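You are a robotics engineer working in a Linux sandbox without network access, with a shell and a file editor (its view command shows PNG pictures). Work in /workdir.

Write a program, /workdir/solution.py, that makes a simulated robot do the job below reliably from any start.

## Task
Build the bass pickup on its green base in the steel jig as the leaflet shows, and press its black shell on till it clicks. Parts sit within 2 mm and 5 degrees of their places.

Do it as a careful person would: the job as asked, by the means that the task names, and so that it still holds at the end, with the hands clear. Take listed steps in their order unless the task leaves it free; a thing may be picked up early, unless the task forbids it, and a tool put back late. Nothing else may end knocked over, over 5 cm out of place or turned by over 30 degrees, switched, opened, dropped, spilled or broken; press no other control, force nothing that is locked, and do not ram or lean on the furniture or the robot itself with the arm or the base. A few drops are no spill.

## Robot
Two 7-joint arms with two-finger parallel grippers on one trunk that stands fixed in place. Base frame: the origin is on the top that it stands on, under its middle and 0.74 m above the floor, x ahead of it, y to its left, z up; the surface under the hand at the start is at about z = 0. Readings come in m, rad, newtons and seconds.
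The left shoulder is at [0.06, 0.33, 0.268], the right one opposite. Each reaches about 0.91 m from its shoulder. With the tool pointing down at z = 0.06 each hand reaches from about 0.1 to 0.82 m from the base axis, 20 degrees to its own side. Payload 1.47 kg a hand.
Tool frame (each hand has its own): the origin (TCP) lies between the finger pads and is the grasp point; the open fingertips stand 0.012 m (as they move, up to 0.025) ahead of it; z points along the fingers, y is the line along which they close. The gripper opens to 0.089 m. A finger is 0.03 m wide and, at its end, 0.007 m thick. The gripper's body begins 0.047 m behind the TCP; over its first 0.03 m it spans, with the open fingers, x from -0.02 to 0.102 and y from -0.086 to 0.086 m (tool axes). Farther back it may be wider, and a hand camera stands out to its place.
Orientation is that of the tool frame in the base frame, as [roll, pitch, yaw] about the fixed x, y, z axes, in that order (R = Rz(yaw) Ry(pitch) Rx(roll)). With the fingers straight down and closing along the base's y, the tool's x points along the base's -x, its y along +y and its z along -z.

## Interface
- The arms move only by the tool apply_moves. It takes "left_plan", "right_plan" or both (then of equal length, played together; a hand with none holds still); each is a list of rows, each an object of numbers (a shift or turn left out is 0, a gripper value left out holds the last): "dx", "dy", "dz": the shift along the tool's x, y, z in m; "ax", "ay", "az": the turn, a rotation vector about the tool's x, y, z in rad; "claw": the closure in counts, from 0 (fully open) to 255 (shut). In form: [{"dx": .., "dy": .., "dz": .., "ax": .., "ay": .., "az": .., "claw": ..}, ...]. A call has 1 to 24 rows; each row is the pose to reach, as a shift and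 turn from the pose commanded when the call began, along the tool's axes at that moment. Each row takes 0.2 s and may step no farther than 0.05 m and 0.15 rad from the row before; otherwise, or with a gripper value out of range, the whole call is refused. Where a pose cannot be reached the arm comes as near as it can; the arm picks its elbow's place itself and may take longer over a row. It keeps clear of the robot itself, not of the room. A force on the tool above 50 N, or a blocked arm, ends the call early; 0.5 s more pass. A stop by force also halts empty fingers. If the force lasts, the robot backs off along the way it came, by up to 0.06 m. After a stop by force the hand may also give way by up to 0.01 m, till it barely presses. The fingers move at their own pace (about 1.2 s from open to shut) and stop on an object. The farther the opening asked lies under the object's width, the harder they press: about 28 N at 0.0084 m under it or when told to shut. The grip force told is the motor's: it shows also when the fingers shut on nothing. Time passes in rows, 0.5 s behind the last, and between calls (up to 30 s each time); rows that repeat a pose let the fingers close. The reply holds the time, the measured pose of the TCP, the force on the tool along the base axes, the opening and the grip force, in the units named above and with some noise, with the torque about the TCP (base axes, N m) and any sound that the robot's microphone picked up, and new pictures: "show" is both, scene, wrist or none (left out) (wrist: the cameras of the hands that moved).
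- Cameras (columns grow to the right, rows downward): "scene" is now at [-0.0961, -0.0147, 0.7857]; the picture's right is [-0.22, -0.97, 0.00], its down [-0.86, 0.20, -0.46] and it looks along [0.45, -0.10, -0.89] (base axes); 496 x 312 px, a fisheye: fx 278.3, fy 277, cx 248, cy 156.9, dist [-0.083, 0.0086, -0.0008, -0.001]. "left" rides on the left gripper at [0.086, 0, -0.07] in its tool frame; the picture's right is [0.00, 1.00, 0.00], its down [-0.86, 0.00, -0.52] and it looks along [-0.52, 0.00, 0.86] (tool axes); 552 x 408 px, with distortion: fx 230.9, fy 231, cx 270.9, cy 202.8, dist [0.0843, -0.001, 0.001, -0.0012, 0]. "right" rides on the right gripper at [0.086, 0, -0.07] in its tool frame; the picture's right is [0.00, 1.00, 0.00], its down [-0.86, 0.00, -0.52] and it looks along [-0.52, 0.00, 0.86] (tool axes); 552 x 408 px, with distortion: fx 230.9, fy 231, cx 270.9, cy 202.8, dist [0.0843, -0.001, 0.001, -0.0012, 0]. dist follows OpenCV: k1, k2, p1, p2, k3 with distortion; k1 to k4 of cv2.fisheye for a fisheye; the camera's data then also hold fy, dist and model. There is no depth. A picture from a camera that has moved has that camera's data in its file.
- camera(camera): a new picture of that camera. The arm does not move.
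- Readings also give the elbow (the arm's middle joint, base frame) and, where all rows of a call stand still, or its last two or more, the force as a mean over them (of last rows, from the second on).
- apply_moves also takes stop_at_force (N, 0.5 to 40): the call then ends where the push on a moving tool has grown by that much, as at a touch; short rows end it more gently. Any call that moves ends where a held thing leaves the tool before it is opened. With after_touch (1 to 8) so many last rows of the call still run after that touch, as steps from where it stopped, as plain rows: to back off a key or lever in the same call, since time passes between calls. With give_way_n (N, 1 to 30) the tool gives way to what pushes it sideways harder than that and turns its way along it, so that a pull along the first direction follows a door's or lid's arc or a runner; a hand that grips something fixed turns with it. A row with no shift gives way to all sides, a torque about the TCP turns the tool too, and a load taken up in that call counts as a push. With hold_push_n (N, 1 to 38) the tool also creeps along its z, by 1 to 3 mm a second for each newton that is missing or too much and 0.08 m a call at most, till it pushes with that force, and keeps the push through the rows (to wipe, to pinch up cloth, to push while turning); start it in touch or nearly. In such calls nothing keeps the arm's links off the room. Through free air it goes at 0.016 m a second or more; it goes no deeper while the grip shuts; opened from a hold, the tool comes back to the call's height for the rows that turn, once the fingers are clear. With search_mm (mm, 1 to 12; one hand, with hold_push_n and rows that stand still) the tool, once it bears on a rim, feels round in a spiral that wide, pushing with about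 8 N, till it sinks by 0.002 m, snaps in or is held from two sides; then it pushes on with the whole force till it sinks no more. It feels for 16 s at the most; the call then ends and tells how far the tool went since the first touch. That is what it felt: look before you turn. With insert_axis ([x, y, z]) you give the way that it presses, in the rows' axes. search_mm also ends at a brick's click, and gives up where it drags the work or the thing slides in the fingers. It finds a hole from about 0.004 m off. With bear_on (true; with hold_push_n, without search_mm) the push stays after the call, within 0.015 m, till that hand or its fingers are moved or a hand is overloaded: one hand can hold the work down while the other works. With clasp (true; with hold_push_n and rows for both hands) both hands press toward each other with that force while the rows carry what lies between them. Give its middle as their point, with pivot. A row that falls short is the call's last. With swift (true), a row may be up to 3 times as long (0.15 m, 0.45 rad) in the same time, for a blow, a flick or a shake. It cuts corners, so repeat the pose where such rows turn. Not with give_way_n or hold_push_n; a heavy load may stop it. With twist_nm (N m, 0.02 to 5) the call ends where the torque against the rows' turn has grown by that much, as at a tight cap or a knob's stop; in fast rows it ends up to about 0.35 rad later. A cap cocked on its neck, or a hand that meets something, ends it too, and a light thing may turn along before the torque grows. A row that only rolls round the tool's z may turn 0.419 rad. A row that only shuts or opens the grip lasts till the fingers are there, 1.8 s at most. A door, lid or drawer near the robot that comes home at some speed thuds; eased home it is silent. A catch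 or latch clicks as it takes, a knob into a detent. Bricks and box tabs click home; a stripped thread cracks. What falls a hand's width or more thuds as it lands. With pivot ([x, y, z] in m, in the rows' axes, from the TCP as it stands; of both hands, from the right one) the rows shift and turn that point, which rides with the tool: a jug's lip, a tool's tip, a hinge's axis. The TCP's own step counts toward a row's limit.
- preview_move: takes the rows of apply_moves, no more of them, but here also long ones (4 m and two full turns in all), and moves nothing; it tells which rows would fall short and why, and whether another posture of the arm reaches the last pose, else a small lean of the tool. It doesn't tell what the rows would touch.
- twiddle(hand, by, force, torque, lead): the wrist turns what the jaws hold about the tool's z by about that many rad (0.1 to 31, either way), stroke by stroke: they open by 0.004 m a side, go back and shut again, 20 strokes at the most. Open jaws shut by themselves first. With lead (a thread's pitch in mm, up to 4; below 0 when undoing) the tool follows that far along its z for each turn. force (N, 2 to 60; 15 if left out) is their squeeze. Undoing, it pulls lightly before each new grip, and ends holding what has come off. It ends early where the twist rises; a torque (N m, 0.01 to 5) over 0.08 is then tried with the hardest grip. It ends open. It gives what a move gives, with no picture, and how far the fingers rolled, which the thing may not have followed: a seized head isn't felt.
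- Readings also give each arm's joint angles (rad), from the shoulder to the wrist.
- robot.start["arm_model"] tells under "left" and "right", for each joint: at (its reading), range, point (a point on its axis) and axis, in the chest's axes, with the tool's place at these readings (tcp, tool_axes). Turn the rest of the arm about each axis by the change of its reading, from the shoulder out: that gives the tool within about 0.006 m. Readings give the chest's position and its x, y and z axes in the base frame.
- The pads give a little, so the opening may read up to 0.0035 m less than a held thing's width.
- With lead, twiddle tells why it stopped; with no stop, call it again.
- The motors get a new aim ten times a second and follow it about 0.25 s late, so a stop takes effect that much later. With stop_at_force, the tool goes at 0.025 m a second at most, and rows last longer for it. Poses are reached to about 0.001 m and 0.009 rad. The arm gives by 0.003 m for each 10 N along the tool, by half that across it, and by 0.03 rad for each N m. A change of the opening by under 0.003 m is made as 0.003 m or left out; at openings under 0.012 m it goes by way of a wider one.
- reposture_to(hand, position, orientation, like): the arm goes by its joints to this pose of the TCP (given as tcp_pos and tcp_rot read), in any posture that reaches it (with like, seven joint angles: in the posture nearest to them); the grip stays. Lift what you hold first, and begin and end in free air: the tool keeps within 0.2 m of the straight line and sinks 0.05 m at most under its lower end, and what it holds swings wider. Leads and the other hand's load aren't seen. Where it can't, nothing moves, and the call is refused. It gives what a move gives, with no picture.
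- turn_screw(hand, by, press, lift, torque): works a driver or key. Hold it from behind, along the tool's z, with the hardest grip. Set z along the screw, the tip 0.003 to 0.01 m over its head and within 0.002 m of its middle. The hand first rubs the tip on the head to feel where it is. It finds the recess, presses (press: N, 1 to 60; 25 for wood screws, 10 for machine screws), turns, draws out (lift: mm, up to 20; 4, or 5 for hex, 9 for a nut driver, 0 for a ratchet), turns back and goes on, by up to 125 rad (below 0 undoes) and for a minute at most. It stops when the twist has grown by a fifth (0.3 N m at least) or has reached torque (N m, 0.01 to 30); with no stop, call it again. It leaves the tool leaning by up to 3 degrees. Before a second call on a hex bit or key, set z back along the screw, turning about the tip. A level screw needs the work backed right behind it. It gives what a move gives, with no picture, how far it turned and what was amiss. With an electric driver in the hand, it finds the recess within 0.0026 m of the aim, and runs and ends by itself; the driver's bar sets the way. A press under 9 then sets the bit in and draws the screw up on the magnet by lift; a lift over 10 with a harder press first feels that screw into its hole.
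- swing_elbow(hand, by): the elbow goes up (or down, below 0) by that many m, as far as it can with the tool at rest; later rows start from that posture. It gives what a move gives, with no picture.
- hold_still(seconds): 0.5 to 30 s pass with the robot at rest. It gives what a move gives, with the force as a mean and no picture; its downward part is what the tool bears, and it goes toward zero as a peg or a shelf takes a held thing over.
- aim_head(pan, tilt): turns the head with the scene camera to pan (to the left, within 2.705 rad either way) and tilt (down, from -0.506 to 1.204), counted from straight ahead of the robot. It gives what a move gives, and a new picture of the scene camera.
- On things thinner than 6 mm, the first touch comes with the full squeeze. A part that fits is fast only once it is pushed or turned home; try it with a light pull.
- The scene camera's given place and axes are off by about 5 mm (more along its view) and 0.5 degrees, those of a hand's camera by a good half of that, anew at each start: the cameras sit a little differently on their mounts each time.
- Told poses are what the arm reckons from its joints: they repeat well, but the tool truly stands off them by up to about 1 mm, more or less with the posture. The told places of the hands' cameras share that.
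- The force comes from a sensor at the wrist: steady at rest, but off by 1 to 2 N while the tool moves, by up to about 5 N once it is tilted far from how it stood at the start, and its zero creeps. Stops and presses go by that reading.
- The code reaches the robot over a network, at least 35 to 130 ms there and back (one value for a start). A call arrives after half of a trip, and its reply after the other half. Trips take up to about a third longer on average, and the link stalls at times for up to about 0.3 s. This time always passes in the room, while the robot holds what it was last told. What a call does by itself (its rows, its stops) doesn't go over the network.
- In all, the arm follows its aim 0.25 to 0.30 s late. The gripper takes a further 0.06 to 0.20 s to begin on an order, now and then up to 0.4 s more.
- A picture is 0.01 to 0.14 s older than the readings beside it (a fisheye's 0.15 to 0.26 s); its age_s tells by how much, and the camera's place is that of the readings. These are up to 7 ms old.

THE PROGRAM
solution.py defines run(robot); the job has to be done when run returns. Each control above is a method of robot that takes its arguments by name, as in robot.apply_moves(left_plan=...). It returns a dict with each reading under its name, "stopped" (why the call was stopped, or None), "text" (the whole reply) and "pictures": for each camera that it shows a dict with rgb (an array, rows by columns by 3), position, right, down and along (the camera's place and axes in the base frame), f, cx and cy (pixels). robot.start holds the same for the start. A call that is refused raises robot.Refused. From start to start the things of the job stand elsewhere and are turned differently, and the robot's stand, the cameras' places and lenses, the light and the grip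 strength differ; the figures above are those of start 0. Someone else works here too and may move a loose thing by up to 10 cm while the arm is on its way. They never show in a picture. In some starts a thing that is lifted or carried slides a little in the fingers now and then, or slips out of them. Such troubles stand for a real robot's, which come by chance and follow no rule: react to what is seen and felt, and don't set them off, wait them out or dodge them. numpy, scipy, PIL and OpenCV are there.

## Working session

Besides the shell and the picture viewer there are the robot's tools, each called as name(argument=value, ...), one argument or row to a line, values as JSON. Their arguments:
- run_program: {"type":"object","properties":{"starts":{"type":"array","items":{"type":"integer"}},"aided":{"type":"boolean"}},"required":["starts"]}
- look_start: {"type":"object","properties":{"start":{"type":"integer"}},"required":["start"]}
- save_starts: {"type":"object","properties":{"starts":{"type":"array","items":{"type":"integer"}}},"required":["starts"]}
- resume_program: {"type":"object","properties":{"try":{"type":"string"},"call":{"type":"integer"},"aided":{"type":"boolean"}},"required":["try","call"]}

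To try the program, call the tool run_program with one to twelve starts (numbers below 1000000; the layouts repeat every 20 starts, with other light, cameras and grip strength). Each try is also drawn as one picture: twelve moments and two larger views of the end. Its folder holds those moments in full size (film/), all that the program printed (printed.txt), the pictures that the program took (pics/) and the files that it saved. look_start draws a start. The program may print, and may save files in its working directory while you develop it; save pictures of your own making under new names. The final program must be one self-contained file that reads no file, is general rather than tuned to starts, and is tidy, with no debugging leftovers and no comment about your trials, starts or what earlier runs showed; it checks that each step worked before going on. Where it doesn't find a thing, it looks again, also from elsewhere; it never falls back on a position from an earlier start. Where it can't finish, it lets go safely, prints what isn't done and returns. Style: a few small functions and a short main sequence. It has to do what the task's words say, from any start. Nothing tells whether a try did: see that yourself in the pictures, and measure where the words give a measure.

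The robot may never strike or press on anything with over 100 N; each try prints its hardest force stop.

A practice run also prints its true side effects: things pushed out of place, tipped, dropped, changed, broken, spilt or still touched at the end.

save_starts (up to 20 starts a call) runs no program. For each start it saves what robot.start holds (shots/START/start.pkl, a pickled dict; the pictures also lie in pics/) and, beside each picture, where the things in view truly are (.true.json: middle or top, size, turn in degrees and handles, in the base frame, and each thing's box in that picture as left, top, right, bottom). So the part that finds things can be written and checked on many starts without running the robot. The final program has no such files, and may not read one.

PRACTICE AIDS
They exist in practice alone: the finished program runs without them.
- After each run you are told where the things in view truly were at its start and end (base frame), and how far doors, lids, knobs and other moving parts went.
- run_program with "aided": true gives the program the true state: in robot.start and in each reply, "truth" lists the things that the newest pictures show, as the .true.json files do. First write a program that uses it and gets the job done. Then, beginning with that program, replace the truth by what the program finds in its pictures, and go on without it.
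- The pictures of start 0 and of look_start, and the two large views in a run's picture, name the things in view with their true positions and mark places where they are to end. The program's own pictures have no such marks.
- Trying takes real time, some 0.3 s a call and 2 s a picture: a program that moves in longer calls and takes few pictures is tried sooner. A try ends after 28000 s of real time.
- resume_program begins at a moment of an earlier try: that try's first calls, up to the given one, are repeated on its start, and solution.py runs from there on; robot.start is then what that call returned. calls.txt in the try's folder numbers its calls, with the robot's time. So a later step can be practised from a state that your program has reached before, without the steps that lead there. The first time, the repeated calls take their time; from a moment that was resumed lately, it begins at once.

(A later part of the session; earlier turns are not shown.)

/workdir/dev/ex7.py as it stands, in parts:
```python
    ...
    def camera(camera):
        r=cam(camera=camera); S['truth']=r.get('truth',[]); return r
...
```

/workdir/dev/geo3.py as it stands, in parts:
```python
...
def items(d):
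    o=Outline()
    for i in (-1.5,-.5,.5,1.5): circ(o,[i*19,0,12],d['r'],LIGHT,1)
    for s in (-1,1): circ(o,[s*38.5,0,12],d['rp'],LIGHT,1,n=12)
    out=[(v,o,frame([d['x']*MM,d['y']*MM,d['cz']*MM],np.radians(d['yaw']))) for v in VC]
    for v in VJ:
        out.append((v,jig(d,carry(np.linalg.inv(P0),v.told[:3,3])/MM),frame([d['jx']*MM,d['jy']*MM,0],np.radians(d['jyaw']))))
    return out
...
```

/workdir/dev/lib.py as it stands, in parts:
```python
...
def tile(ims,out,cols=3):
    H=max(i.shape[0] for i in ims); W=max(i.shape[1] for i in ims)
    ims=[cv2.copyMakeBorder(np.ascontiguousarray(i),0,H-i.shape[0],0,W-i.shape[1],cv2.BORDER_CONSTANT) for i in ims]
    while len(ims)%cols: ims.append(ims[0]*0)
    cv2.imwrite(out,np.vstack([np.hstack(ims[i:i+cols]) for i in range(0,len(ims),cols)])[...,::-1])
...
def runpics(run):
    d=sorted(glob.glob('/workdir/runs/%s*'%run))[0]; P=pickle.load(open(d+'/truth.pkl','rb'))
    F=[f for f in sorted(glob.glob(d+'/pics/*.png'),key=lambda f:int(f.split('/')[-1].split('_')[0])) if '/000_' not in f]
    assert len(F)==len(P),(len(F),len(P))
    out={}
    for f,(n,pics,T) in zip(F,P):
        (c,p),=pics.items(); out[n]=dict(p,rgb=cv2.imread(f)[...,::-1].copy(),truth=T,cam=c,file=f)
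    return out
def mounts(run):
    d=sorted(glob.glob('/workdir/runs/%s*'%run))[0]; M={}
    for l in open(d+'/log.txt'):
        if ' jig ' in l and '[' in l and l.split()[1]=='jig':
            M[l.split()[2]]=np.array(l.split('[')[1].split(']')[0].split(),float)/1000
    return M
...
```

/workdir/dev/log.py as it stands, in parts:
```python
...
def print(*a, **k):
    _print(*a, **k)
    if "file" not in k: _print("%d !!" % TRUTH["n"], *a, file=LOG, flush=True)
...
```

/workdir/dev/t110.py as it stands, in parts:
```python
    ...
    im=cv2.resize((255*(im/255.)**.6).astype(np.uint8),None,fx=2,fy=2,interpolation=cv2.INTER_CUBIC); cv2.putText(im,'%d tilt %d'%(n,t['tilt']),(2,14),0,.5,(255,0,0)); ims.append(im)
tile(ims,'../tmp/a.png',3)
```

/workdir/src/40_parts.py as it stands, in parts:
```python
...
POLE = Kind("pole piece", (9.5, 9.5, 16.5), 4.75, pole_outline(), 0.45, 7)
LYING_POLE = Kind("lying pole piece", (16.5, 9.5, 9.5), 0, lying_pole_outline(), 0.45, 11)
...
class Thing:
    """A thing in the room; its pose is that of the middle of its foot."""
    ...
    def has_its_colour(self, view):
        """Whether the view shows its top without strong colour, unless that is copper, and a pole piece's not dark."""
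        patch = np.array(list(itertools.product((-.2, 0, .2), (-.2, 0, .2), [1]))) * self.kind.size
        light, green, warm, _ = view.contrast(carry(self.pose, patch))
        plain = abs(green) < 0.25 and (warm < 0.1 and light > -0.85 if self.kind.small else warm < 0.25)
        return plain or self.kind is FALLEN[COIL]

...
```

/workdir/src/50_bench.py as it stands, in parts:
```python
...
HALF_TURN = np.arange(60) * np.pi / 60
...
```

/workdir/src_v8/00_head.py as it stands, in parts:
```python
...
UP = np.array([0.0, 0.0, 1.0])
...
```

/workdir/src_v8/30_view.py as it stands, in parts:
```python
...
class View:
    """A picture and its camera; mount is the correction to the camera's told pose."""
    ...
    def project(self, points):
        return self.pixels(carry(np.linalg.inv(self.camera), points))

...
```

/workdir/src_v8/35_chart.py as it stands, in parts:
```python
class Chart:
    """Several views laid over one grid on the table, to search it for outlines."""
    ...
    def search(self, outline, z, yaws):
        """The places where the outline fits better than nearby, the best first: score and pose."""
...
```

run_program(
  starts=[112,113,114,115,116,117,118,119,120,126,127,129],
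  aided=true,
)

```text
start 112: the program ran to its end; ended at 2044 s after 1257 calls; force stops 0; side effects: none; picture: runs/061_start112/film.png
truly, at the start (base frame, m): ferrite bar middle [0.198, 0.291, 0.018], turned -111.0 degrees; keeper bar middle [0.25, 0.271, 0.018], turned -111.0 degrees; keeper bar middle [0.301, 0.252, 0.018], turned -111.0 degrees; pickup coil middle [0.206, -0.126, 0.006], turned -122.0 degrees; pickup coil middle [0.157, -0.276, 0.006], turned 8.0 degrees; pole piece middle [0.317, 0.155, 0.008], turned -2.0 degrees; pole piece middle [0.354, 0.019, 0.008], turned 168.0 degrees; pole piece middle [0.291, 0.154, 0.008], turned -79.0 degrees; pole piece middle [0.309, -0.294, 0.008], turned 124.0 degrees; pole piece middle [0.282, -0.122, 0.008], turned -135.0 degrees; pole piece middle [0.341, -0.234, 0.008], turned -155.0 degrees; pickup shell middle [0.45, 0.006, 0.011], turned 152.0 degrees; pole stand middle [0.416, -0.16, 0.006], turned -90.0 degrees; pickup base middle [0.291, 0.04, 0.023], turned -90.0 degrees; leaflet middle [0.628, -0.05, 0.133], turned -89.0 degrees; ribbed board middle [0.25, 0.271, 0.007], turned -111.0 degrees
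truly, at the end (base frame, m): pickup coil middle [0.303, 0.041, 0.028], turned -90.0 degrees; pickup coil middle [0.279, 0.041, 0.028], turned -90.0 degrees; pole piece middle [0.303, 0.031, 0.03], turned 136.0 degrees; pole piece middle [0.28, 0.031, 0.03], turned 74.0 degrees; pole piece middle [0.28, 0.05, 0.03], turned 45.0 degrees; pole piece middle [0.303, 0.05, 0.03], turned -135.0 degrees; pickup shell middle [0.291, 0.041, 0.026], turned 89.0 degrees; scrap tray middle [0.366, 0.46, 0.014], turned -90.0 degrees; pole stand middle [0.416, -0.16, 0.006], turned -90.0 degrees; rusty plate middle [0.366, 0.85, 0.019], turned 0.0 degrees; plate rest middle [0.366, 0.85, 0.009], turned -90.0 degrees; ribbed board middle [0.25, 0.271, 0.007], turned -111.0 degrees
dropped on purpose
the keeper bar is no longer under the hand
the keeper bar is not in the fingers
the keeper bar is not in the fingers
dropped on purpose
dropped on purpose
dropped on purpose
the fingers met something beside the lying pole piece
the fingers met something beside the lying pole piece
the fingers met something beside the lying pole piece
the lying pole piece is not in the fingers
the pole piece is not in the fingers
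dropped on purpose
the shell is not in the fingers
the fingers met something beside the shell
the shell is not in the fingers
calls 1219 pics 328 cpu 279

start 113: the program ran to its end; ended at 1275 s after 764 calls; force stops 0; side effects: none; picture: runs/061_start113/film.png
truly, at the start (base frame, m): ferrite bar middle [0.169, 0.236, 0.018], turned -106.0 degrees; keeper bar middle [0.222, 0.221, 0.018], turned -106.0 degrees; keeper bar middle [0.275, 0.206, 0.018], turned -106.0 degrees; pickup coil middle [0.109, -0.01, 0.006], turned -5.0 degrees; pickup coil middle [0.325, -0.092, 0.006], turned -170.0 degrees; pole piece middle [0.293, -0.265, 0.008], turned 113.0 degrees; pole piece middle [0.343, 0.033, 0.008], turned 138.0 degrees; pole piece middle [0.359, 0.178, 0.008], turned 68.0 degrees; pole piece middle [0.27, -0.151, 0.008], turned 93.0 degrees; pickup shell middle [0.399, 0.037, 0.011], turned -99.0 degrees; leaflet middle [0.564, -0.013, 0.133], turned -85.0 degrees; pole stand middle [0.366, -0.21, 0.006], turned -90.0 degrees; ribbed board middle [0.222, 0.221, 0.007], turned -106.0 degrees; pickup base middle [0.241, -0.01, 0.023], turned -90.0 degrees; scrap tray middle [0.316, 0.41, 0.014], turned -90.0 degrees
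truly, at the end (base frame, m): pickup shell middle [0.241, -0.01, 0.026], turned -90.0 degrees; dome knob middle [0.316, 0.558, 0.053], turned -90.0 degrees; chrome plate middle [0.316, 0.61, 0.035], turned -90.0 degrees; rusty plate middle [0.316, 0.8, 0.019], turned 0.0 degrees; scrap tray middle [0.316, 0.41, 0.014], turned -90.0 degrees; plate rest middle [0.316, 0.8, 0.009], turned -90.0 degrees; pole stand middle [0.366, -0.21, 0.006], turned -90.0 degrees; leaflet middle [0.59, 0.61, 0.133], turned -90.0 degrees
dropped on purpose
dropped on purpose
the ferrite bar on its edge is no longer under the hand
dropped on purpose
dropped on purpose
dropped on purpose
dropped on purpose
dropped on purpose
calls 748 pics 184 cpu 189

start 114: the program ran to its end; ended at 1207 s after 716 calls; force stops 0; side effects: none; picture: runs/061_start114/film.png
truly, at the start (base frame, m): ferrite bar middle [0.327, 0.225, 0.018], turned -68.0 degrees; keeper bar middle [0.378, 0.246, 0.018], turned -68.0 degrees; keeper bar middle [0.429, 0.266, 0.018], turned -68.0 degrees; pickup coil middle [0.163, 0.082, 0.006], turned 1.0 degrees; pickup coil middle [0.181, 0.152, 0.006], turned -152.0 degrees; pole piece middle [0.231, -0.072, 0.008], turned 49.0 degrees; pole piece middle [0.359, -0.089, 0.008], turned -7.0 degrees; pole piece middle [0.265, -0.107, 0.008], turned 15.0 degrees; pole piece middle [0.257, -0.165, 0.008], turned -47.0 degrees; pole piece middle [0.446, 0.044, 0.008], turned -71.0 degrees; pole piece middle [0.398, 0.149, 0.008], turned -89.0 degrees; pole piece middle [0.39, -0.024, 0.008], turned -104.0 degrees; pole piece middle [0.292, -0.246, 0.008], turned 163.0 degrees; pickup shell middle [0.169, -0.056, 0.011], turned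 70.0 degrees; pole stand middle [0.416, -0.16, 0.006], turned -90.0 degrees; ribbed board middle [0.378, 0.246, 0.007], turned -68.0 degrees
truly, at the end (base frame, m): pickup shell middle [0.291, 0.041, 0.026], turned 91.0 degrees; dome knob middle [0.366, 0.608, 0.053], turned -90.0 degrees; chrome plate middle [0.366, 0.66, 0.035], turned -90.0 degrees; scrap tray middle [0.366, 0.46, 0.014], turned -90.0 degrees; pole stand middle [0.416, -0.16, 0.006], turned -90.0 degrees; rusty plate middle [0.366, 0.85, 0.019], turned 0.0 degrees; plate rest middle [0.366, 0.85, 0.009], turned -90.0 degrees
dropped on purpose
dropped on purpose
dropped on purpose
dropped on purpose
dropped on purpose
dropped on purpose
calls 708 pics 185 cpu 125

start 115: the program ran to its end; ended at 3774 s after 2132 calls; force stops 0; side effects: bp base tipped; bp base was pushed out of place; picture: runs/061_start115/film.png
truly, at the start (base frame, m): ferrite bar middle [0.231, 0.186, 0.018], turned -95.0 degrees; keeper bar middle [0.285, 0.181, 0.018], turned -95.0 degrees; keeper bar middle [0.34, 0.175, 0.018], turned -95.0 degrees; pickup coil middle [0.211, -0.182, 0.006], turned 87.0 degrees; pickup coil middle [0.394, -0.361, 0.006], turned 163.0 degrees; pole piece middle [0.37, 0.019, 0.008], turned -133.0 degrees; pole piece middle [0.324, -0.099, 0.008], turned -56.0 degrees; pole piece middle [0.422, 0.06, 0.008], turned 180.0 degrees; pole piece middle [0.321, -0.318, 0.008], turned -167.0 degrees; pole piece middle [0.379, -0.069, 0.008], turned 115.0 degrees; pole piece middle [0.333, -0.019, 0.008], turned -47.0 degrees; pole piece middle [0.41, -0.071, 0.008], turned 26.0 degrees; pickup shell middle [0.116, -0.009, 0.011], turned -96.0 degrees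; pole stand middle [0.366, -0.21, 0.006], turned -90.0 degrees; leaflet middle [0.561, 0.026, 0.133], turned -96.0 degrees; ribbed board middle [0.285, 0.181, 0.007], turned -95.0 degrees
truly, at the end (base frame, m): ferrite bar middle [0.268, -0.084, 0.016], turned -132.0 degrees; keeper bar middle [0.302, -0.075, 0.013], turned -129.0 degrees; keeper bar middle [0.295, -0.034, 0.013], turned 145.0 degrees; pickup coil middle [0.316, -0.126, 0.011], turned -159.0 degrees; pickup coil middle [0.318, -0.077, 0.006], turned -126.0 degrees; pickup shell middle [0.26, -0.235, 0.011], turned -89.0 degrees; dome knob middle [0.316, 0.558, 0.053], turned -90.0 degrees; chrome plate middle [0.316, 0.61, 0.035], turned -90.0 degrees; rusty plate middle [0.316, 0.8, 0.019], turned 0.0 degrees; scrap tray middle [0.316, 0.41, 0.014], turned -90.0 degrees; plate rest middle [0.316, 0.8, 0.009], turned -90.0 degrees; pole stand middle [0.366, -0.21, 0.006], turned -90.0 degrees; leaflet middle [0.59, 0.61, 0.133], turned -90.0 degrees
dropped on purpose
the keeper bar on its edge is not in the fingers
dropped on purpose
dropped on purpose
dropped on purpose
dropped on purpose
the fingers missed the coil
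the fingers missed the coil
dropped on purpose
dropped on purpose
dropped on purpose
dropped on purpose
dropped on purpose
the shell does not go in
the shell does not go in
the shell does not go in
the fingers missed the shell
the fingers missed the shell
the fingers missed the shell
the fingers missed the shell
the shell does not go in
the shell does not go in
the shell does not go in
the fingers missed the shell
the fingers missed the shell
the shell could not be put in; not done: shell, pressing the shell home
calls 2108 pics 550 cpu 451

start 116: the program ran to its end; ended at 1972 s after 1110 calls; force stops 0; side effects: none; picture: runs/061_start116/film.png
truly, at the start (base frame, m): ferrite bar middle [0.213, 0.258, 0.018], turned -72.0 degrees; keeper bar middle [0.265, 0.275, 0.018], turned -72.0 degrees; keeper bar middle [0.317, 0.292, 0.018], turned -72.0 degrees; pickup coil middle [0.165, -0.049, 0.006], turned 124.0 degrees; pickup coil middle [0.275, -0.132, 0.006], turned -73.0 degrees; pole piece middle [0.476, -0.072, 0.008], turned 180.0 degrees; pole piece middle [0.398, 0.014, 0.008], turned 155.0 degrees; pole piece middle [0.306, 0.149, 0.008], turned 167.0 degrees; pole piece middle [0.268, 0.15, 0.008], turned 104.0 degrees; pickup shell middle [0.459, 0.0, 0.011], turned 76.0 degrees; pole stand middle [0.416, -0.16, 0.006], turned -90.0 degrees; leaflet middle [0.619, -0.029, 0.133], turned -87.0 degrees; pickup base middle [0.291, 0.04, 0.023], turned -90.0 degrees; ribbed board middle [0.265, 0.275, 0.007], turned -72.0 degrees; scrap tray middle [0.366, 0.46, 0.014], turned -90.0 degrees
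truly, at the end (base frame, m): pickup shell middle [0.291, 0.041, 0.026], turned 90.0 degrees; dome knob middle [0.366, 0.608, 0.053], turned -90.0 degrees; chrome plate middle [0.366, 0.66, 0.035], turned -90.0 degrees; scrap tray middle [0.366, 0.46, 0.014], turned -90.0 degrees; pole stand middle [0.416, -0.16, 0.006], turned -90.0 degrees; rusty plate middle [0.366, 0.85, 0.019], turned 0.0 degrees; plate rest middle [0.366, 0.85, 0.009], turned -90.0 degrees; ribbed board middle [0.265, 0.275, 0.007], turned -72.0 degrees
dropped on purpose
dropped on purpose
dropped on purpose
dropped on purpose
dropped on purpose
dropped on purpose
dropped on purpose
dropped on purpose
the pole piece does not come to lie straight
the fingers met something beside the pole piece
dropped on purpose
calls 1065 pics 253 cpu 371

start 117: the program ran to its end; ended at 1534 s after 928 calls; force stops 0; side effects: none; picture: runs/061_start117/film.png
truly, at the start (base frame, m): ferrite bar middle [0.227, 0.26, 0.018], turned -106.0 degrees; keeper bar middle [0.28, 0.245, 0.018], turned -106.0 degrees; keeper bar middle [0.333, 0.23, 0.018], turned -106.0 degrees; pickup coil middle [0.516, -0.213, 0.006], turned 4.0 degrees; pickup coil middle [0.139, -0.206, 0.006], turned -163.0 degrees; pole piece middle [0.386, 0.127, 0.008], turned 168.0 degrees; pole piece middle [0.292, -0.09, 0.008], turned 18.0 degrees; pole piece middle [0.325, -0.189, 0.008], turned 13.0 degrees; pole piece middle [0.423, 0.077, 0.008], turned 116.0 degrees; pickup shell middle [0.477, -0.298, 0.011], turned 159.0 degrees; pole stand middle [0.416, -0.16, 0.006], turned -90.0 degrees; leaflet middle [0.574, 0.036, 0.133], turned -90.0 degrees; pickup base middle [0.291, 0.04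, 0.023], turned -90.0 degrees; ribbed board middle [0.28, 0.245, 0.007], turned -106.0 degrees
truly, at the end (base frame, m): pickup coil middle [0.303, 0.041, 0.028], turned 90.0 degrees; pickup coil middle [0.278, 0.04, 0.028], turned -90.0 degrees; pole piece middle [0.279, 0.031, 0.03], turned -105.0 degrees; pole piece middle [0.278, 0.05, 0.03], turned -47.0 degrees; pole piece middle [0.303, 0.031, 0.03], turned 30.0 degrees; pole piece middle [0.302, 0.05, 0.03], turned -28.0 degrees; pickup shell middle [0.291, 0.04, 0.026], turned -90.0 degrees; scrap tray middle [0.366, 0.46, 0.014], turned -90.0 degrees; pole stand middle [0.416, -0.16, 0.006], turned -90.0 degrees; rusty plate middle [0.366, 0.85, 0.019], turned 0.0 degrees; plate rest middle [0.366, 0.85, 0.009], turned -90.0 degrees
the keeper bar is not in the fingers
dropped on purpose
dropped on purpose
dropped on purpose
dropped on purpose
dropped on purpose
dropped on purpose
calls 909 pics 238 cpu 200

start 118: the program ran to its end; ended at 1495 s after 860 calls; force stops 0; side effects: none; picture: runs/061_start118/film.png
truly, at the start (base frame, m): ferrite bar middle [0.296, 0.235, 0.018], turned -121.0 degrees; keeper bar middle [0.343, 0.206, 0.018], turned -121.0 degrees; keeper bar middle [0.39, 0.178, 0.018], turned -121.0 degrees; pickup coil middle [0.367, -0.34, 0.006], turned 138.0 degrees; pickup coil middle [0.341, -0.202, 0.006], turned -106.0 degrees; pole piece middle [0.286, -0.206, 0.008], turned 90.0 degrees; pole piece middle [0.496, -0.209, 0.008], turned -1.0 degrees; pole piece middle [0.272, -0.15, 0.008], turned -141.0 degrees; pole piece middle [0.416, -0.057, 0.008], turned 140.0 degrees; pole piece middle [0.49, -0.182, 0.008], turned -88.0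 degrees; pole piece middle [0.412, -0.086, 0.008], turned -20.0 degrees; pickup shell middle [0.421, 0.018, 0.011], turned 28.0 degrees; pickup base middle [0.291, -0.01, 0.023], turned -90.0 degrees; leaflet middle [0.618, 0.025, 0.133], turned -92.0 degrees; ribbed board middle [0.343, 0.206, 0.007], turned -121.0 degrees; pole stand middle [0.416, -0.21, 0.006], turned -90.0 degrees
truly, at the end (base frame, m): pickup shell middle [0.291, -0.01, 0.026], turned -91.0 degrees; chrome plate middle [0.366, 0.61, 0.035], turned -90.0 degrees; rusty plate middle [0.366, 0.8, 0.019], turned 0.0 degrees; pole stand middle [0.416, -0.21, 0.006], turned -90.0 degrees; scrap tray middle [0.366, 0.41, 0.014], turned -90.0 degrees; plate rest middle [0.366, 0.8, 0.009], turned -90.0 degrees
dropped on purpose
the keeper bar on its edge is no longer under the hand
dropped on purpose
the coil on its edge is not in the fingers
the coil is no longer at [0.185 0.19  0.   ]
dropped on purpose
dropped on purpose
dropped on purpose
dropped on purpose
calls 860 pics 216 cpu 224

start 119: the program ran to its end; ended at 1137 s after 711 calls; force stops 0; side effects: none; picture: runs/061_start119/film.png
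truly, at the start (base frame, m): ferrite bar middle [0.096, 0.157, 0.018], turned -86.0 degrees; keeper bar middle [0.151, 0.161, 0.018], turned -86.0 degrees; keeper bar middle [0.205, 0.164, 0.018], turned -86.0 degrees; pickup coil middle [0.205, -0.288, 0.006], turned -161.0 degrees; pickup coil middle [0.093, 0.048, 0.006], turned -61.0 degrees; pole piece middle [0.381, -0.146, 0.008], turned 33.0 degrees; pole piece middle [0.386, -0.335, 0.008], turned -126.0 degrees; pole piece middle [0.326, -0.109, 0.008], turned -37.0 degrees; pole piece middle [0.271, -0.092, 0.008], turned 29.0 degrees; pole piece middle [0.378, -0.039, 0.008], turned -1.0 degrees; pickup shell middle [0.33, 0.124, 0.011], turned 29.0 degrees; leaflet middle [0.53, -0.042, 0.133], turned -90.0 degrees; pole stand middle [0.316, -0.21, 0.006], turned -90.0 degrees; pickup base middle [0.191, -0.01, 0.023], turned -90.0 degrees
truly, at the end (base frame, m): pickup shell middle [0.191, -0.01, 0.026], turned -91.0 degrees; dome knob middle [0.266, 0.558, 0.053], turned -90.0 degrees; chrome plate middle [0.266, 0.61, 0.035], turned -90.0 degrees; rusty plate middle [0.266, 0.8, 0.019], turned 0.0 degrees; scrap tray middle [0.266, 0.41, 0.014], turned -90.0 degrees; plate rest middle [0.266, 0.8, 0.009], turned -90.0 degrees; leaflet middle [0.54, 0.61, 0.133], turned -90.0 degrees; pole stand middle [0.316, -0.21, 0.006], turned -90.0 degrees; leaflet middle [0.53, -0.042, 0.133], turned -90.0 degrees
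dropped on purpose
dropped on purpose
the fingers missed the keeper bar
the fingers missed the keeper bar
the fingers missed the keeper bar
the fingers missed the keeper bar
dropped on purpose
dropped on purpose
dropped on purpose
calls 711 pics 198 cpu 155

start 120: the program ran to its end; ended at 1817 s after 933 calls; force stops 0; side effects: none; picture: runs/061_start120/film.png
truly, at the start (base frame, m): ferrite bar middle [0.239, 0.249, 0.018], turned -79.0 degrees; keeper bar middle [0.293, 0.259, 0.018], turned -79.0 degrees; keeper bar middle [0.347, 0.269, 0.018], turned -79.0 degrees; pickup coil middle [0.263, -0.085, 0.006], turned 97.0 degrees; pickup coil middle [0.223, -0.245, 0.006], turned 47.0 degrees; pole piece middle [0.361, -0.078, 0.008], turned -6.0 degrees; pole piece middle [0.358, -0.017, 0.008], turned 5.0 degrees; pole piece middle [0.305, 0.14, 0.008], turned 64.0 degrees; pole piece middle [0.387, -0.016, 0.008], turned 164.0 degrees; pole piece middle [0.202, -0.085, 0.008], turned 21.0 degrees; pole piece middle [0.343, -0.327, 0.008], turned 2.0 degrees; pickup shell middle [0.374, 0.057, 0.011], turned 108.0 degrees; pole stand middle [0.366, -0.16, 0.006], turned -90.0 degrees; leaflet middle [0.571, -0.02, 0.133], turned -93.0 degrees; ribbed board middle [0.293, 0.259, 0.007], turned -79.0 degrees; pickup base middle [0.241, 0.04, 0.023], turned -90.0 degrees
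truly, at the end (base frame, m): pickup coil middle [0.229, 0.039, 0.028], turned 90.0 degrees; pickup coil middle [0.254, 0.039, 0.028], turned 90.0 degrees; pickup shell middle [0.374, 0.057, 0.011], turned 108.0 degrees; scrap tray middle [0.316, 0.46, 0.014], turned -90.0 degrees; rusty plate middle [0.316, 0.85, 0.019], turned 0.0 degrees; pole stand middle [0.366, -0.16, 0.006], turned -90.0 degrees; leaflet middle [0.589, 0.66, 0.133], turned -90.0 degrees
dropped on purpose
dropped on purpose
dropped on purpose
dropped on purpose
dropped on purpose
dropped on purpose
the pole piece is no longer at [ 0.109 -0.001  0.   ]
the lying pole piece is not in the fingers
the pole piece is no longer at [ 0.058 -0.022  0.   ]
the pole piece is not in the fingers
dropped on purpose
dropped on purpose
the pole piece is no longer at [ 0.235 -0.136  0.   ]
the pole piece is no longer at [ 0.057 -0.022  0.   ]
the pole piece is no longer at [ 0.058 -0.023  0.   ]
no pole piece was found within reach; not done: pole piece, shell, pressing the shell home
calls 900 pics 242 cpu 473

start 126: the program ran to its end; ended at 1621 s after 963 calls; force stops 0; side effects: none; picture: runs/061_start126/film.png
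truly, at the start (base frame, m): ferrite bar middle [0.309, 0.161, 0.018], turned -78.0 degrees; keeper bar middle [0.363, 0.173, 0.018], turned -78.0 degrees; keeper bar middle [0.417, 0.184, 0.018], turned -78.0 degrees; pickup coil middle [0.279, -0.215, 0.006], turned 77.0 degrees; pickup coil middle [0.189, -0.084, 0.006], turned -122.0 degrees; pole piece middle [0.305, -0.315, 0.008], turned -75.0 degrees; pole piece middle [0.297, -0.135, 0.008], turned 176.0 degrees; pole piece middle [0.357, -0.117, 0.008], turned -50.0 degrees; pole piece middle [0.364, -0.027, 0.008], turned 24.0 degrees; pole piece middle [0.467, -0.33, 0.008], turned -110.0 degrees; pickup shell middle [0.421, -0.006, 0.011], turned 103.0 degrees; leaflet middle [0.599, -0.053, 0.133], turned -96.0 degrees; pickup base middle [0.291, -0.01, 0.023], turned -90.0 degrees; ribbed board middle [0.363, 0.173, 0.007], turned -78.0 degrees; pole stand middle [0.416, -0.21, 0.006], turned -90.0 degrees
truly, at the end (base frame, m): pickup shell middle [0.292, -0.009, 0.026], turned -90.0 degrees; chrome plate middle [0.366, 0.61, 0.035], turned -90.0 degrees; rusty plate middle [0.366, 0.8, 0.019], turned 0.0 degrees; pole stand middle [0.416, -0.21, 0.006], turned -90.0 degrees; scrap tray middle [0.366, 0.41, 0.014], turned -90.0 degrees; plate rest middle [0.366, 0.8, 0.009], turned -90.0 degrees; leaflet middle [0.599, -0.053, 0.133], turned -96.0 degrees
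dropped on purpose
dropped on purpose
the coil is not in the fingers
dropped on purpose
the pole piece is no longer at [ 0.364 -0.027  0.   ]
dropped on purpose
dropped on purpose
the pole piece is not in the fingers
dropped on purpose
calls 961 pics 250 cpu 221

start 127: the program ran to its end; ended at 2006 s after 1187 calls; force stops 0; side effects: none; picture: runs/061_start127/film.png
truly, at the start (base frame, m): ferrite bar middle [0.262, 0.15, 0.018], turned -82.0 degrees; keeper bar middle [0.316, 0.158, 0.018], turned -82.0 degrees; keeper bar middle [0.371, 0.165, 0.018], turned -82.0 degrees; pickup coil middle [0.438, -0.078, 0.006], turned -7.0 degrees; pickup coil middle [0.413, 0.046, 0.006], turned 14.0 degrees; pole piece middle [0.482, -0.181, 0.008], turned -103.0 degrees; pole piece middle [0.483, 0.067, 0.008], turned 116.0 degrees; pole piece middle [0.238, -0.094, 0.008], turned 104.0 degrees; pole piece middle [0.367, -0.049, 0.008], turned -31.0 degrees; pole piece middle [0.322, -0.268, 0.008], turned -11.0 degrees; pickup shell middle [0.251, -0.174, 0.011], turned 42.0 degrees; pole stand middle [0.416, -0.21, 0.006], turned -90.0 degrees; pickup base middle [0.291, -0.01, 0.023], turned -90.0 degrees; ribbed board middle [0.316, 0.158, 0.007], turned -82.0 degrees; leaflet middle [0.619, -0.031, 0.133], turned -88.0 degrees
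truly, at the end (base frame, m): pickup shell middle [0.292, -0.009, 0.026], turned 91.0 degrees; chrome plate middle [0.366, 0.61, 0.035], turned -90.0 degrees; rusty plate middle [0.366, 0.8, 0.019], turned 0.0 degrees; pole stand middle [0.416, -0.21, 0.006], turned -90.0 degrees; scrap tray middle [0.366, 0.41, 0.014], turned -90.0 degrees; plate rest middle [0.366, 0.8, 0.009], turned -90.0 degrees
dropped on purpose
the keeper bar is not in the fingers
dropped on purpose
the fingers met something beside the ferrite bar on its edge
dropped on purpose
dropped on purpose
dropped on purpose
the pole piece is no longer at [ 0.204 -0.006  0.   ]
the pole piece is no longer at [ 0.367 -0.049  0.   ]
the lying pole piece is no longer at [ 0.338 -0.033  0.   ]
dropped on purpose
calls 1154 pics 301 cpu 294

start 129: the program ran to its end; ended at 1313 s after 760 calls; force stops 0; side effects: none; picture: runs/061_start129/film.png
truly, at the start (base frame, m): ferrite bar middle [0.219, 0.189, 0.018], turned -105.0 degrees; keeper bar middle [0.273, 0.175, 0.018], turned -105.0 degrees; keeper bar middle [0.326, 0.161, 0.018], turned -105.0 degrees; pickup coil middle [0.17, -0.053, 0.006], turned -24.0 degrees; pickup coil middle [0.418, -0.379, 0.006], turned -6.0 degrees; pole piece middle [0.403, 0.035, 0.008], turned -56.0 degrees; pole piece middle [0.297, -0.2, 0.008], turned -34.0 degrees; pole piece middle [0.427, -0.094, 0.008], turned 44.0 degrees; pole piece middle [0.415, -0.039, 0.008], turned -41.0 degrees; pole piece middle [0.537, -0.236, 0.008], turned 113.0 degrees; pole piece middle [0.337, -0.146, 0.008], turned 3.0 degrees; pole piece middle [0.385, -0.019, 0.008], turned -136.0 degrees; pole piece middle [0.366, 0.022, 0.008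], turned 77.0 degrees; pickup shell middle [0.172, -0.235, 0.011], turned 34.0 degrees; pole stand middle [0.416, -0.26, 0.006], turned -90.0 degrees; leaflet middle [0.618, 0.014, 0.133], turned -92.0 degrees
truly, at the end (base frame, m): pickup shell middle [0.291, -0.059, 0.026], turned -90.0 degrees; chrome plate middle [0.366, 0.56, 0.035], turned -90.0 degrees; rusty plate middle [0.366, 0.75, 0.019], turned 0.0 degrees; pole stand middle [0.416, -0.26, 0.006], turned -90.0 degrees; plate rest middle [0.366, 0.75, 0.009], turned -90.0 degrees; scrap tray middle [0.366, 0.36, 0.014], turned -90.0 degrees
dropped on purpose
dropped on purpose
dropped on purpose
dropped on purpose
dropped on purpose
dropped on purpose
dropped on purpose
calls 760 pics 207 cpu 147
```

```bash
cd /workdir; awk '/STEP 13/{f=1} f' runs/061_start115/log.txt | grep -v REFUSED | cut -c1-190 | head -34
```

```text
1409 STEP 13 shell
1415 pick shell left <115.0 -8.8 0.4|0.0 0.0 84.0> 0.83 0.00 0 -32.20 0.50
1428   SETBACK left <191.7 -44.4 125.4|-147.6 0.4 -5.4> <111.2 -44.6 86.4|180.0 -28.6 84.0>
1434 pick shell left <115.0 -8.8 0.4|0.0 0.0 84.0> 0.83 180.00 0 -32.20 0.50
1439   SETBACK left <278.5 25.0 127.1|-178.4 -26.3 -87.4> <118.8 27.0 86.4|-180.0 -28.6 -96.0>
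1439 pick shell left <115.0 -8.8 0.4|0.0 0.0 84.0> 0.83 180.00 0 -22.08 0.70
1448   fit <115.2 -8.2 0.0|0.0 0.0 83.1> 0.79 1 TRUE [-0.7 -0.9 -0.0] yaw 1 tilt 0
1451   down [-0.3 -0.4 0.7] [0.2 -1.7 0.4] False
1456   put <235.0 -185.8 0.0|0.0 0.0 -96.8> [0.5 -0.0 0.0] [0.4 -1.7 0.8] 52.00
1461 pick shell left <236.0 -186.3 0.4|0.0 0.0 84.0> 0.89 180.00 0 0.00 0
1466   fit <235.7 -185.8 -0.2|-0.0 -0.0 82.5> 0.88 1 TRUE [-1.2 -0.5 0.2] yaw 0 tilt 0
1469   down [0.4 -0.3 -0.2] [0.5 -1.6 0.5] False
1472 DROP over <0.3 -0.6 50.3|-0.2 0.1 -0.0>
1473 !! dropped on purpose
1477   lost [([0.241, -0.011, 0.031], 0.015, -90.0, 6)]
1486   shows 13 0.82 TRUE [0.5 -0.6 -0.3] yaw -0 tilt 6
1497   stray shell <241.2 -10.2 20.4|0.0 5.8 -90.1> 0.62 TRUE [0.4 -0.2 -5.4] yaw 0 tilt 6
1497 pick shell right <241.2 -10.2 20.4|0.0 5.8 -90.1> 0.62 180.00 0 0.00 0
1504   down [-0.1 -0.0 -2.1] [0.9 0.0 -0.1] False
1508   put <185.0 -160.8 0.0|0.0 0.0 90.0> [-0.2 -0.4 0.7] [0.9 -0.1 0.9] 52.00
1517   shows 13 0.05 TRUE [-149.4 55.6 -15.9] yaw -0 tilt 0
1517   stray shell <142.8 -15.5 14.9|45.8 -0.5 101.4> 0.49 TRUE [-151.1 -18.5 -0.5] yaw -11 tilt 0
1517   stray shell <184.4 -161.6 -0.1|0.9 0.3 -90.1> 0.25 TRUE [-0.6 0.6 0.0] yaw 0 tilt 0
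1521 pick shell right <185.0 -160.8 0.4|0.0 0.0 90.0> 0.94 0.00 0 11.04 0
1526   fit <184.8 -161.8 -0.3|0.0 0.0 90.0> 1.00 1 TRUE [0.8 -0.2 0.3] yaw 0 tilt 0
1529   down [-0.3 0.3 -0.2] [0.7 0.3 -0.1] False
1533   load <-0.1 0.1 0.2|-0.0 0.3 -0.0> 0.79 TRUE [1.1 -0.6 -0.2] yaw 0 tilt 0
1533   base <0.3 -0.8 0.4|-0.0 0.0 -0.0> 0.27 TRUE [-1.1 0.8 11.2] yaw -0 tilt 0
1535   miss [-0.2 -0.1 0.0] TRUE [1.0 0.3 25.7] yaw -0 tilt 0
1536   in 33.52 14.50 [0.5 -0.1 1.7] True
1537   search 22.13 [2.3 -1.4] [0.6 -0.7 1.8] stopped in row 3 (right hand): it sank and bears again, or i
1537 !! the shell does not go in
1540   put <260.0 -210.8 0.0|0.0 0.0 89.3> [0.0 0.2 0.0] [0.6 -0.1 0.7] 52.00
1546   lost [([0.26, -0.209, 0.011], 0.0, -91.0, 0)]
```

```bash
cd /workdir; grep "DROP\|lost\|!!\|pick lying\|STEP 12" runs/061_start120/log.txt | cut -c1-190 | tail -24
```

```text
364   lost [([0.121, -0.094, 0.005], 0.0, 131.0, 90), ([0.059, -0.021, 0.008], 0.0, 3.0, 0)]
375 pick lying pole piece right <120.5 -94.1 -0.4|0.0 0.0 39.0> 0.78 180.00 0 0 0
393 pick lying pole piece right <184.5 -134.7 -0.4|0.0 0.0 177.0> 0.73 180.00 0 0 1.20
395 pick lying pole piece right <184.5 -134.7 -0.4|0.0 0.0 177.0> 0.73 0.00 0 0 0
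412 pick lying pole piece right <186.0 -109.7 -0.4|0.0 0.0 177.0> 0.70 180.00 0 0 1.20
467 !! the pole piece is no longer at [ 0.058 -0.022  0.   ]
481 !! the pole piece is not in the fingers
485   lost [([0.329, -0.344, 0.005], -0.002, -40.0, 90), ([0.059, -0.021, 0.008], 0.0, 3.0, 0)]
497 pick lying pole piece right <327.1 -341.3 -0.4|0.0 0.0 51.0> 0.76 180.00 0 0 0
515 pick lying pole piece right <284.5 -311.2 -0.4|0.0 0.0 93.0> 0.73 180.00 0 0 1.20
545 DROP low <-10.2 12.7 41.4|0.1 0.0 179.8>
546 !! dropped on purpose
550   lost [([0.254, 0.05, 0.03], 0.022, -144.0, 180), ([0.059, -0.021, 0.008], 0.0, 3.0, 0)]
576 DROP low <9.0 -11.8 41.2|0.1 0.1 -179.8>
577 !! dropped on purpose
581   lost [([0.23, 0.034, 0.038], 0.028, 32.0, 41), ([0.059, -0.021, 0.008], 0.0, 3.0, 0), ([0.254, 0.05, 0.03], 0.022, -144.0, 180)]
599 pick lying pole piece right <230.6 35.8 34.0|0.0 -14.1 67.6> 0.42 180.00 0 0 1.20
631 !! the pole piece is no longer at [ 0.235 -0.136  0.   ]
635 pick lying pole piece right <242.5 -146.2 -0.4|0.0 0.0 63.0> 0.79 180.00 0 0 0
653 pick lying pole piece right <234.5 -186.2 -0.4|0.0 0.0 153.0> 0.77 180.00 0 0 1.20
772 STEP 12 pole piece
794 !! the pole piece is no longer at [ 0.057 -0.022  0.   ]
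879 !! the pole piece is no longer at [ 0.058 -0.023  0.   ]
899 !! no pole piece was found within reach; not done: pole piece, shell, pressing the shell home
```

```bash
cd /workdir/dev; cat > t115.py <<'E'
from lib import *
P=runpics('061_start115'); ims=[]
ks=[n for n in P if 1395<n<1412 or 1508<n<1518]; print(ks)
for n in (1401,1403,1405,1513,1515,1517):
    n=min(P,key=lambda k:abs(k-n)); p=P[n]; v=View(p); x,y=v.project(np.array([.241,-.01,.025])).round().astype(int)
    im=np.pad(p['rgb'],((150,150),(150,150),(0,0)))[y+150-115:y+150+115,x+150-115:x+150+115]
    im=cv2.resize((255*(im/255.)**.8).astype(np.uint8),None,fx=2,fy=2,interpolation=cv2.INTER_CUBIC); cv2.putText(im,'%d'%n,(2,14),0,.5,(255,0,0)); ims.append(im)
    if n in(1403,1404,1515,1516,1517): print(n,[(t['name'][:8],t['centre'],t['yaw'],t['tilt']) for t in p['truth'] if np.hypot(t['centre'][0]-.241,t['centre'][1]+.01)<.06 and ('pole' not in t['name'] or t['tilt'])])
tile(ims,'../tmp/a.png',3)
E
python t115.py
```

```text
[1401, 1403, 1405, 1513, 1515, 1517]
1403 [('ferrite ', [0.241, 0.011, 0.021], -90.0, 2), ('pickup c', [0.253, -0.011, 0.029], 90.0, 2), ('pickup c', [0.228, -0.01, 0.029], -90.0, 2), ('pole pie', [0.253, -0.02, 0.03], 63.0, 1), ('pole pie', [0.253, 0.018, 0.03], 166.0, 1), ('pole pie', [0.253, -0.001, 0.03], 46.0, 1), ('pole pie', [0.253, -0.039, 0.03], 67.0, 180), ('pickup b', [0.241, -0.01, 0.023], -90.0, 0)]
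1515 [('ferrite ', [0.241, 0.011, 0.021], -90.0, 2), ('pickup c', [0.253, -0.01, 0.029], 90.0, 4), ('pickup c', [0.229, -0.01, 0.029], -90.0, 4), ('pole pie', [0.229, -0.02, 0.03], 89.0, 1), ('pole pie', [0.229, -0.039, 0.03], 52.0, 1), ('pole pie', [0.229, 0.0, 0.03], 137.0, 1), ('pole pie', [0.253, -0.039, 0.03], 67.0, 180), ('pickup b', [0.241, -0.01, 0.023], -90.0, 0)]
1517 [('ferrite ', [0.241, 0.011, 0.021], -90.0, 2), ('pickup c', [0.253, -0.01, 0.029], 90.0, 4), ('pickup c', [0.229, -0.01, 0.029], -90.0, 4), ('pole pie', [0.229, -0.02, 0.03], 89.0, 1), ('pole pie', [0.229, -0.039, 0.03], 52.0, 1), ('pole pie', [0.229, 0.0, 0.03], 137.0, 1), ('pole pie', [0.253, -0.039, 0.03], 67.0, 180), ('pickup b', [0.241, -0.01, 0.023], -90.0, 0)]
```

View /workdir/tmp/a.png

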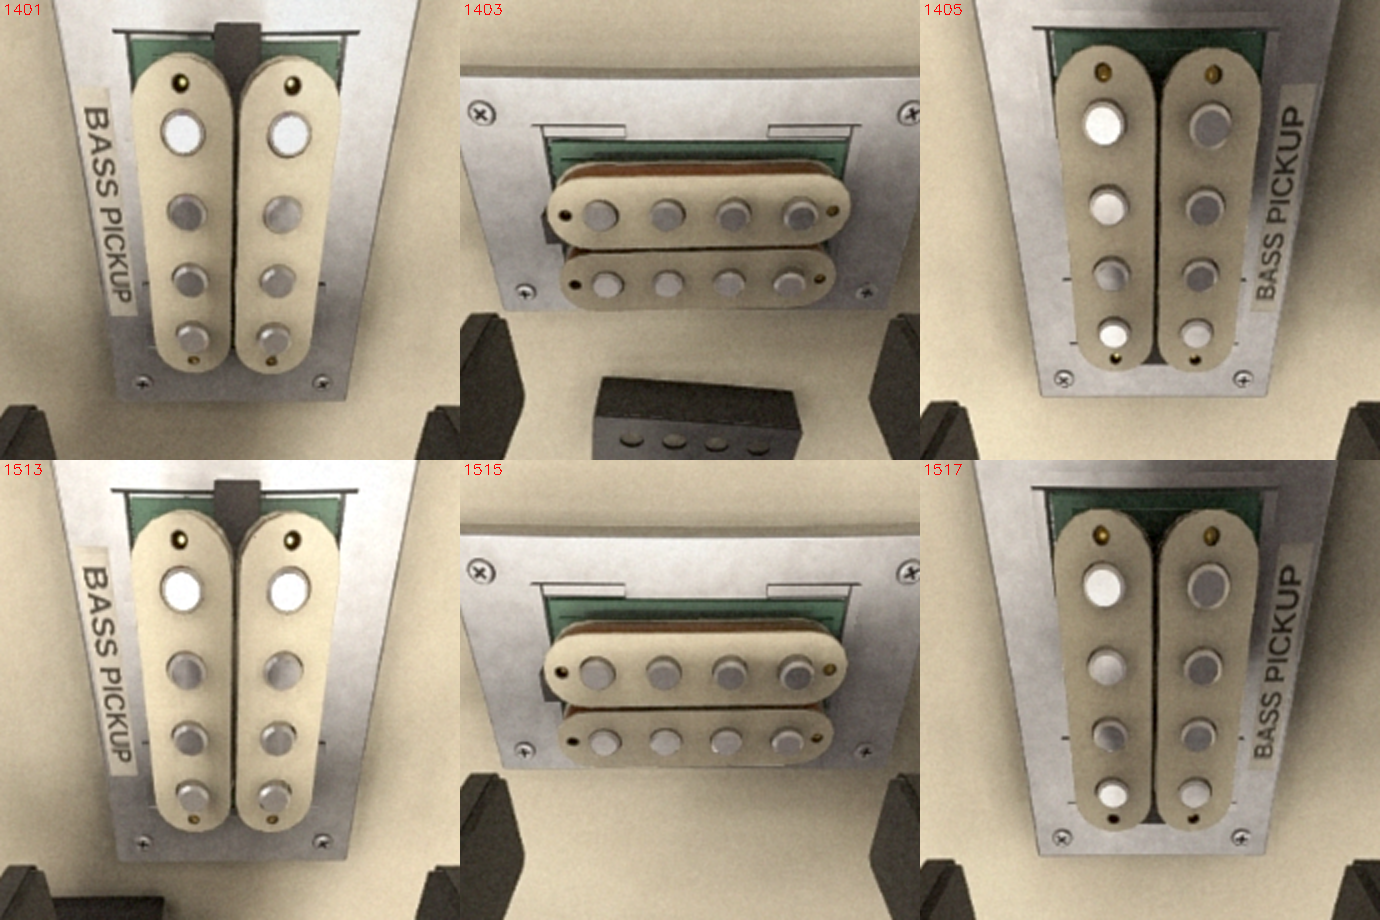

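```bash
cd /workdir; awk '/STEP 2 /{f=1} /STEP 5 /{f=0} f' runs/061_start115/log.txt | grep -v "REFUSED\|SETBACK\|RETRACE" | cut -c1-170 | head -44
```

```text
316 STEP 2 ferrite bar
319 pick ferrite bar right <231.0 184.2 14.4|0.0 0.0 84.0> 0.91 0.00 0 0.00 0
324   fit <230.7 184.9 14.4|0.0 -0.0 84.1> 0.68 1 TRUE [1.1 -0.2 -0.4] yaw -0 tilt 0
327   down [0.3 0.4 -0.7] [0.2 0.3 -0.2] False
330 DROP near <-13.7 -1.1 50.1|0.0 0.0 179.3>
331 !! dropped on purpose
335   lost [([0.24, 0.004, 0.021], 0.018, -90.0, 0)]
342   shows 2 0.99 TRUE [14.2 0.2 3.1] yaw -0 tilt 0
354   shows 2 0.95 TRUE [15.2 0.2 0.1] yaw -0 tilt 3
366   shows 2 0.97 TRUE [15.2 -0.8 0.1] yaw -0 tilt 3
378   shows 2 0.97 TRUE [15.2 0.2 0.1] yaw -0 tilt 3
382   base <-0.6 -0.8 -0.0|-0.0 0.0 0.1> 0.74 TRUE [-0.1 0.8 11.6] yaw -0 tilt 0
382 STEP 3 coil
387 pick coil right <393.5 -361.8 0.4|0.0 0.0 165.0> 0.90 180.00 0 0.00 0
392   fit <393.9 -361.7 1.2|-0.0 0.0 163.6> 0.91 1 TRUE [0.1 -0.7 -1.2] yaw -1 tilt 0
395   down [0.4 0.4 -0.0] [0.0 0.1 -0.2] False
400 DROP near <10.0 -8.3 49.8|-0.2 0.0 176.9>
401 !! dropped on purpose
405   lost [([0.211, -0.182, 0.006], 0.0, 87.0, 0), ([0.226, -0.018, 0.029], 0.02, -90.0, 14)]
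412   shows 3 0.97 TRUE [-7.8 2.3 -2.0] yaw -0 tilt 14
424   shows 3 0.96 TRUE [-7.8 3.3 -2.0] yaw 2 tilt 13
436   shows 3 0.95 TRUE [-9.8 4.3 -2.0] yaw 5 tilt 7
447   stray coil <225.7 -20.1 23.7|10.6 -0.1 -84.5> 0.74 TRUE [-0.4 -2.9 -1.2] yaw -1 tilt 1
447 pick coil right <225.7 -20.1 23.7|10.6 -0.1 -84.5> 0.74 0.00 0 0.00 0
454   down [-0.1 0.2 -2.2] [0.1 0.3 -0.3] False
460   put <485.0 -335.8 0.0|0.0 0.0 -84.6> [0.6 0.1 1.9] [0.2 0.2 0.1] 23.20
470   shows 4 0.36 TRUE [-171.7 41.7 -22.4] yaw -3 tilt 0
470   stray coil <257.5 -8.4 23.0|-11.2 -2.1 91.4> 0.20 TRUE [-173.2 52.9 -6.5] yaw -4 tilt 0
476 pick coil right <485.0 -335.8 0.4|0.0 0.0 96.0> 0.92 180.00 0 0.00 0
481   fit <485.3 -335.5 0.7|-0.0 0.0 95.6> 0.99 1 TRUE [0.6 0.3 -0.7] yaw -1 tilt 0
484   down [-0.1 0.1 0.3] [0.1 0.0 0.0] False
489   load <-0.2 0.0 0.2|-0.0 0.0 0.1> 0.97 TRUE [1.2 0.3 -0.4] yaw -0 tilt 0
489   base <-0.0 0.7 -0.0|-0.0 0.0 -0.3> 0.76 TRUE [-0.8 -0.7 11.6] yaw 0 tilt 0
491   miss [0.2 -0.3 0.0] TRUE [1.7 0.8 14.1] yaw 0 tilt 0
492   in 24.80 21.50 [-0.1 -0.2 0.7] True
493   search 23.42 [-1.9 -0.9] [0.2 0.0 1.4] stopped in row 3 (right hand): it sank and bears again, or i
502   shows 3 0.98 TRUE [1.7 1.7 -0.9] yaw 0 tilt 5
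514   shows 3 0.98 TRUE [1.7 0.7 -0.9] yaw 0 tilt 5
526   shows 3 0.98 TRUE [1.7 0.7 -0.9] yaw 0 tilt 5
538   shows 3 0.97 TRUE [1.7 0.7 -0.9] yaw 0 tilt 5
550   shows 3 0.97 TRUE [1.7 0.7 -0.9] yaw 0 tilt 5
561   stray coil <231.5 -9.7 24.8|-11.6 -1.3 90.2> 0.73 TRUE [0.6 3.2 -3.3] yaw -0 tilt 5
561 pick coil right <231.5 -9.7 24.8|-11.6 -1.3 90.2> 0.73 180.00 0 0.00 0
568   down [-0.5 0.2 -1.9] [-0.1 0.0 0.0] False
```

```bash
cd /workdir/dev; awk '/STEP 12/{f=1} f' ../runs/061_start120/log.txt | cut -c1-150 | grep -v REFUSED | head -12; cat > t120.py <<'E'
from lib import *
P=runpics('061_start120'); M=mounts('061_start120')
spot=np.array([.059,-.021,.0]); ims=[]
for n,p in P.items():
    if (n>772 or 455<n<468) and p['cam']!='scene':
        v=View(p,M[p['cam']],0.089); uv=v.project(spot+.01*UP)
        if 30<uv[0]<520 and 30<uv[1]<380 and np.linalg.norm(v.camera[:3,3]-spot)<0.33:
            ch=Chart([v],spot[:2]-.04,spot[:2]+.04); out=[]
            for kind,z in((LYING_POLE,0),(POLE,0)):
                h=[(round(float(s),2),Thing(kind,q).has_its_colour(v)) for s,q in ch.search(kind.outline,z,[0] if kind is POLE else HALF_TURN) if np.linalg.norm(q[:2,3]-spot[:2])<.012][:1]
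                out.append([(s,bool(c)) for s,c in h])
            print(n,p['cam'],(v.camera[:3,3]*1000).round(),out)
            x,y=uv.round().astype(int); im=cv2.resize(np.pad(p['rgb'],((60,60),(60,60),(0,0)))[y:y+120,x:x+120],None,fx=2,fy=2,interpolation=cv2.INTER_CUBIC)
            cv2.putText(im,str(n),(2,14),0,.5,(255,0,0)); ims.append(im)
tile(ims[:15],'../tmp/a.png',5)
E
python t120.py
```

```text
772 STEP 12 pole piece
794 !! the pole piece is no longer at [ 0.057 -0.022  0.   ]
832   STOP reposture_to right [-16.7 -155.1 118.2] (1.92 -0.71 0.18 2.94 0.02 1.11 2.51) stopped (right hand): the arm was blocked; the commanded pose
879 !! the pole piece is no longer at [ 0.058 -0.023  0.   ]
899 !! no pole piece was found within reach; not done: pole piece, shell, pressing the shell home
464 right [ 33.  19. 158.] [[], []]
467 right [ 42. -23. 188.] [[(0.31, True)], [(0.24, True)]]
784 right [176. -61. 208.] [[(0.35, True)], [(0.76, True)]]
789 left [ 46.  22. 151.] [[], []]
794 left [ 58.  -4. 181.] [[], []]
796 left [ 59.  -3. 200.] [[], []]
805 left [207. 127. 201.] [[], [(0.64, True)]]
826 left [ 35. 109. 201.] [[(0.34, True)], [(0.74, True)]]
866 left [ 88.  26. 201.] [[(0.31, False)], [(0.24, False)]]
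873 right [ 106. -153.  208.] [[(0.41, True)], [(0.83, True)]]
876 right [ 32.  18. 157.] [[], []]
879 right [ 41. -24. 188.] [[(0.3, True)], [(0.24, True)]]
881 right [ 39. -24. 208.] [[(0.3, True)], [(0.24, True)]]
```

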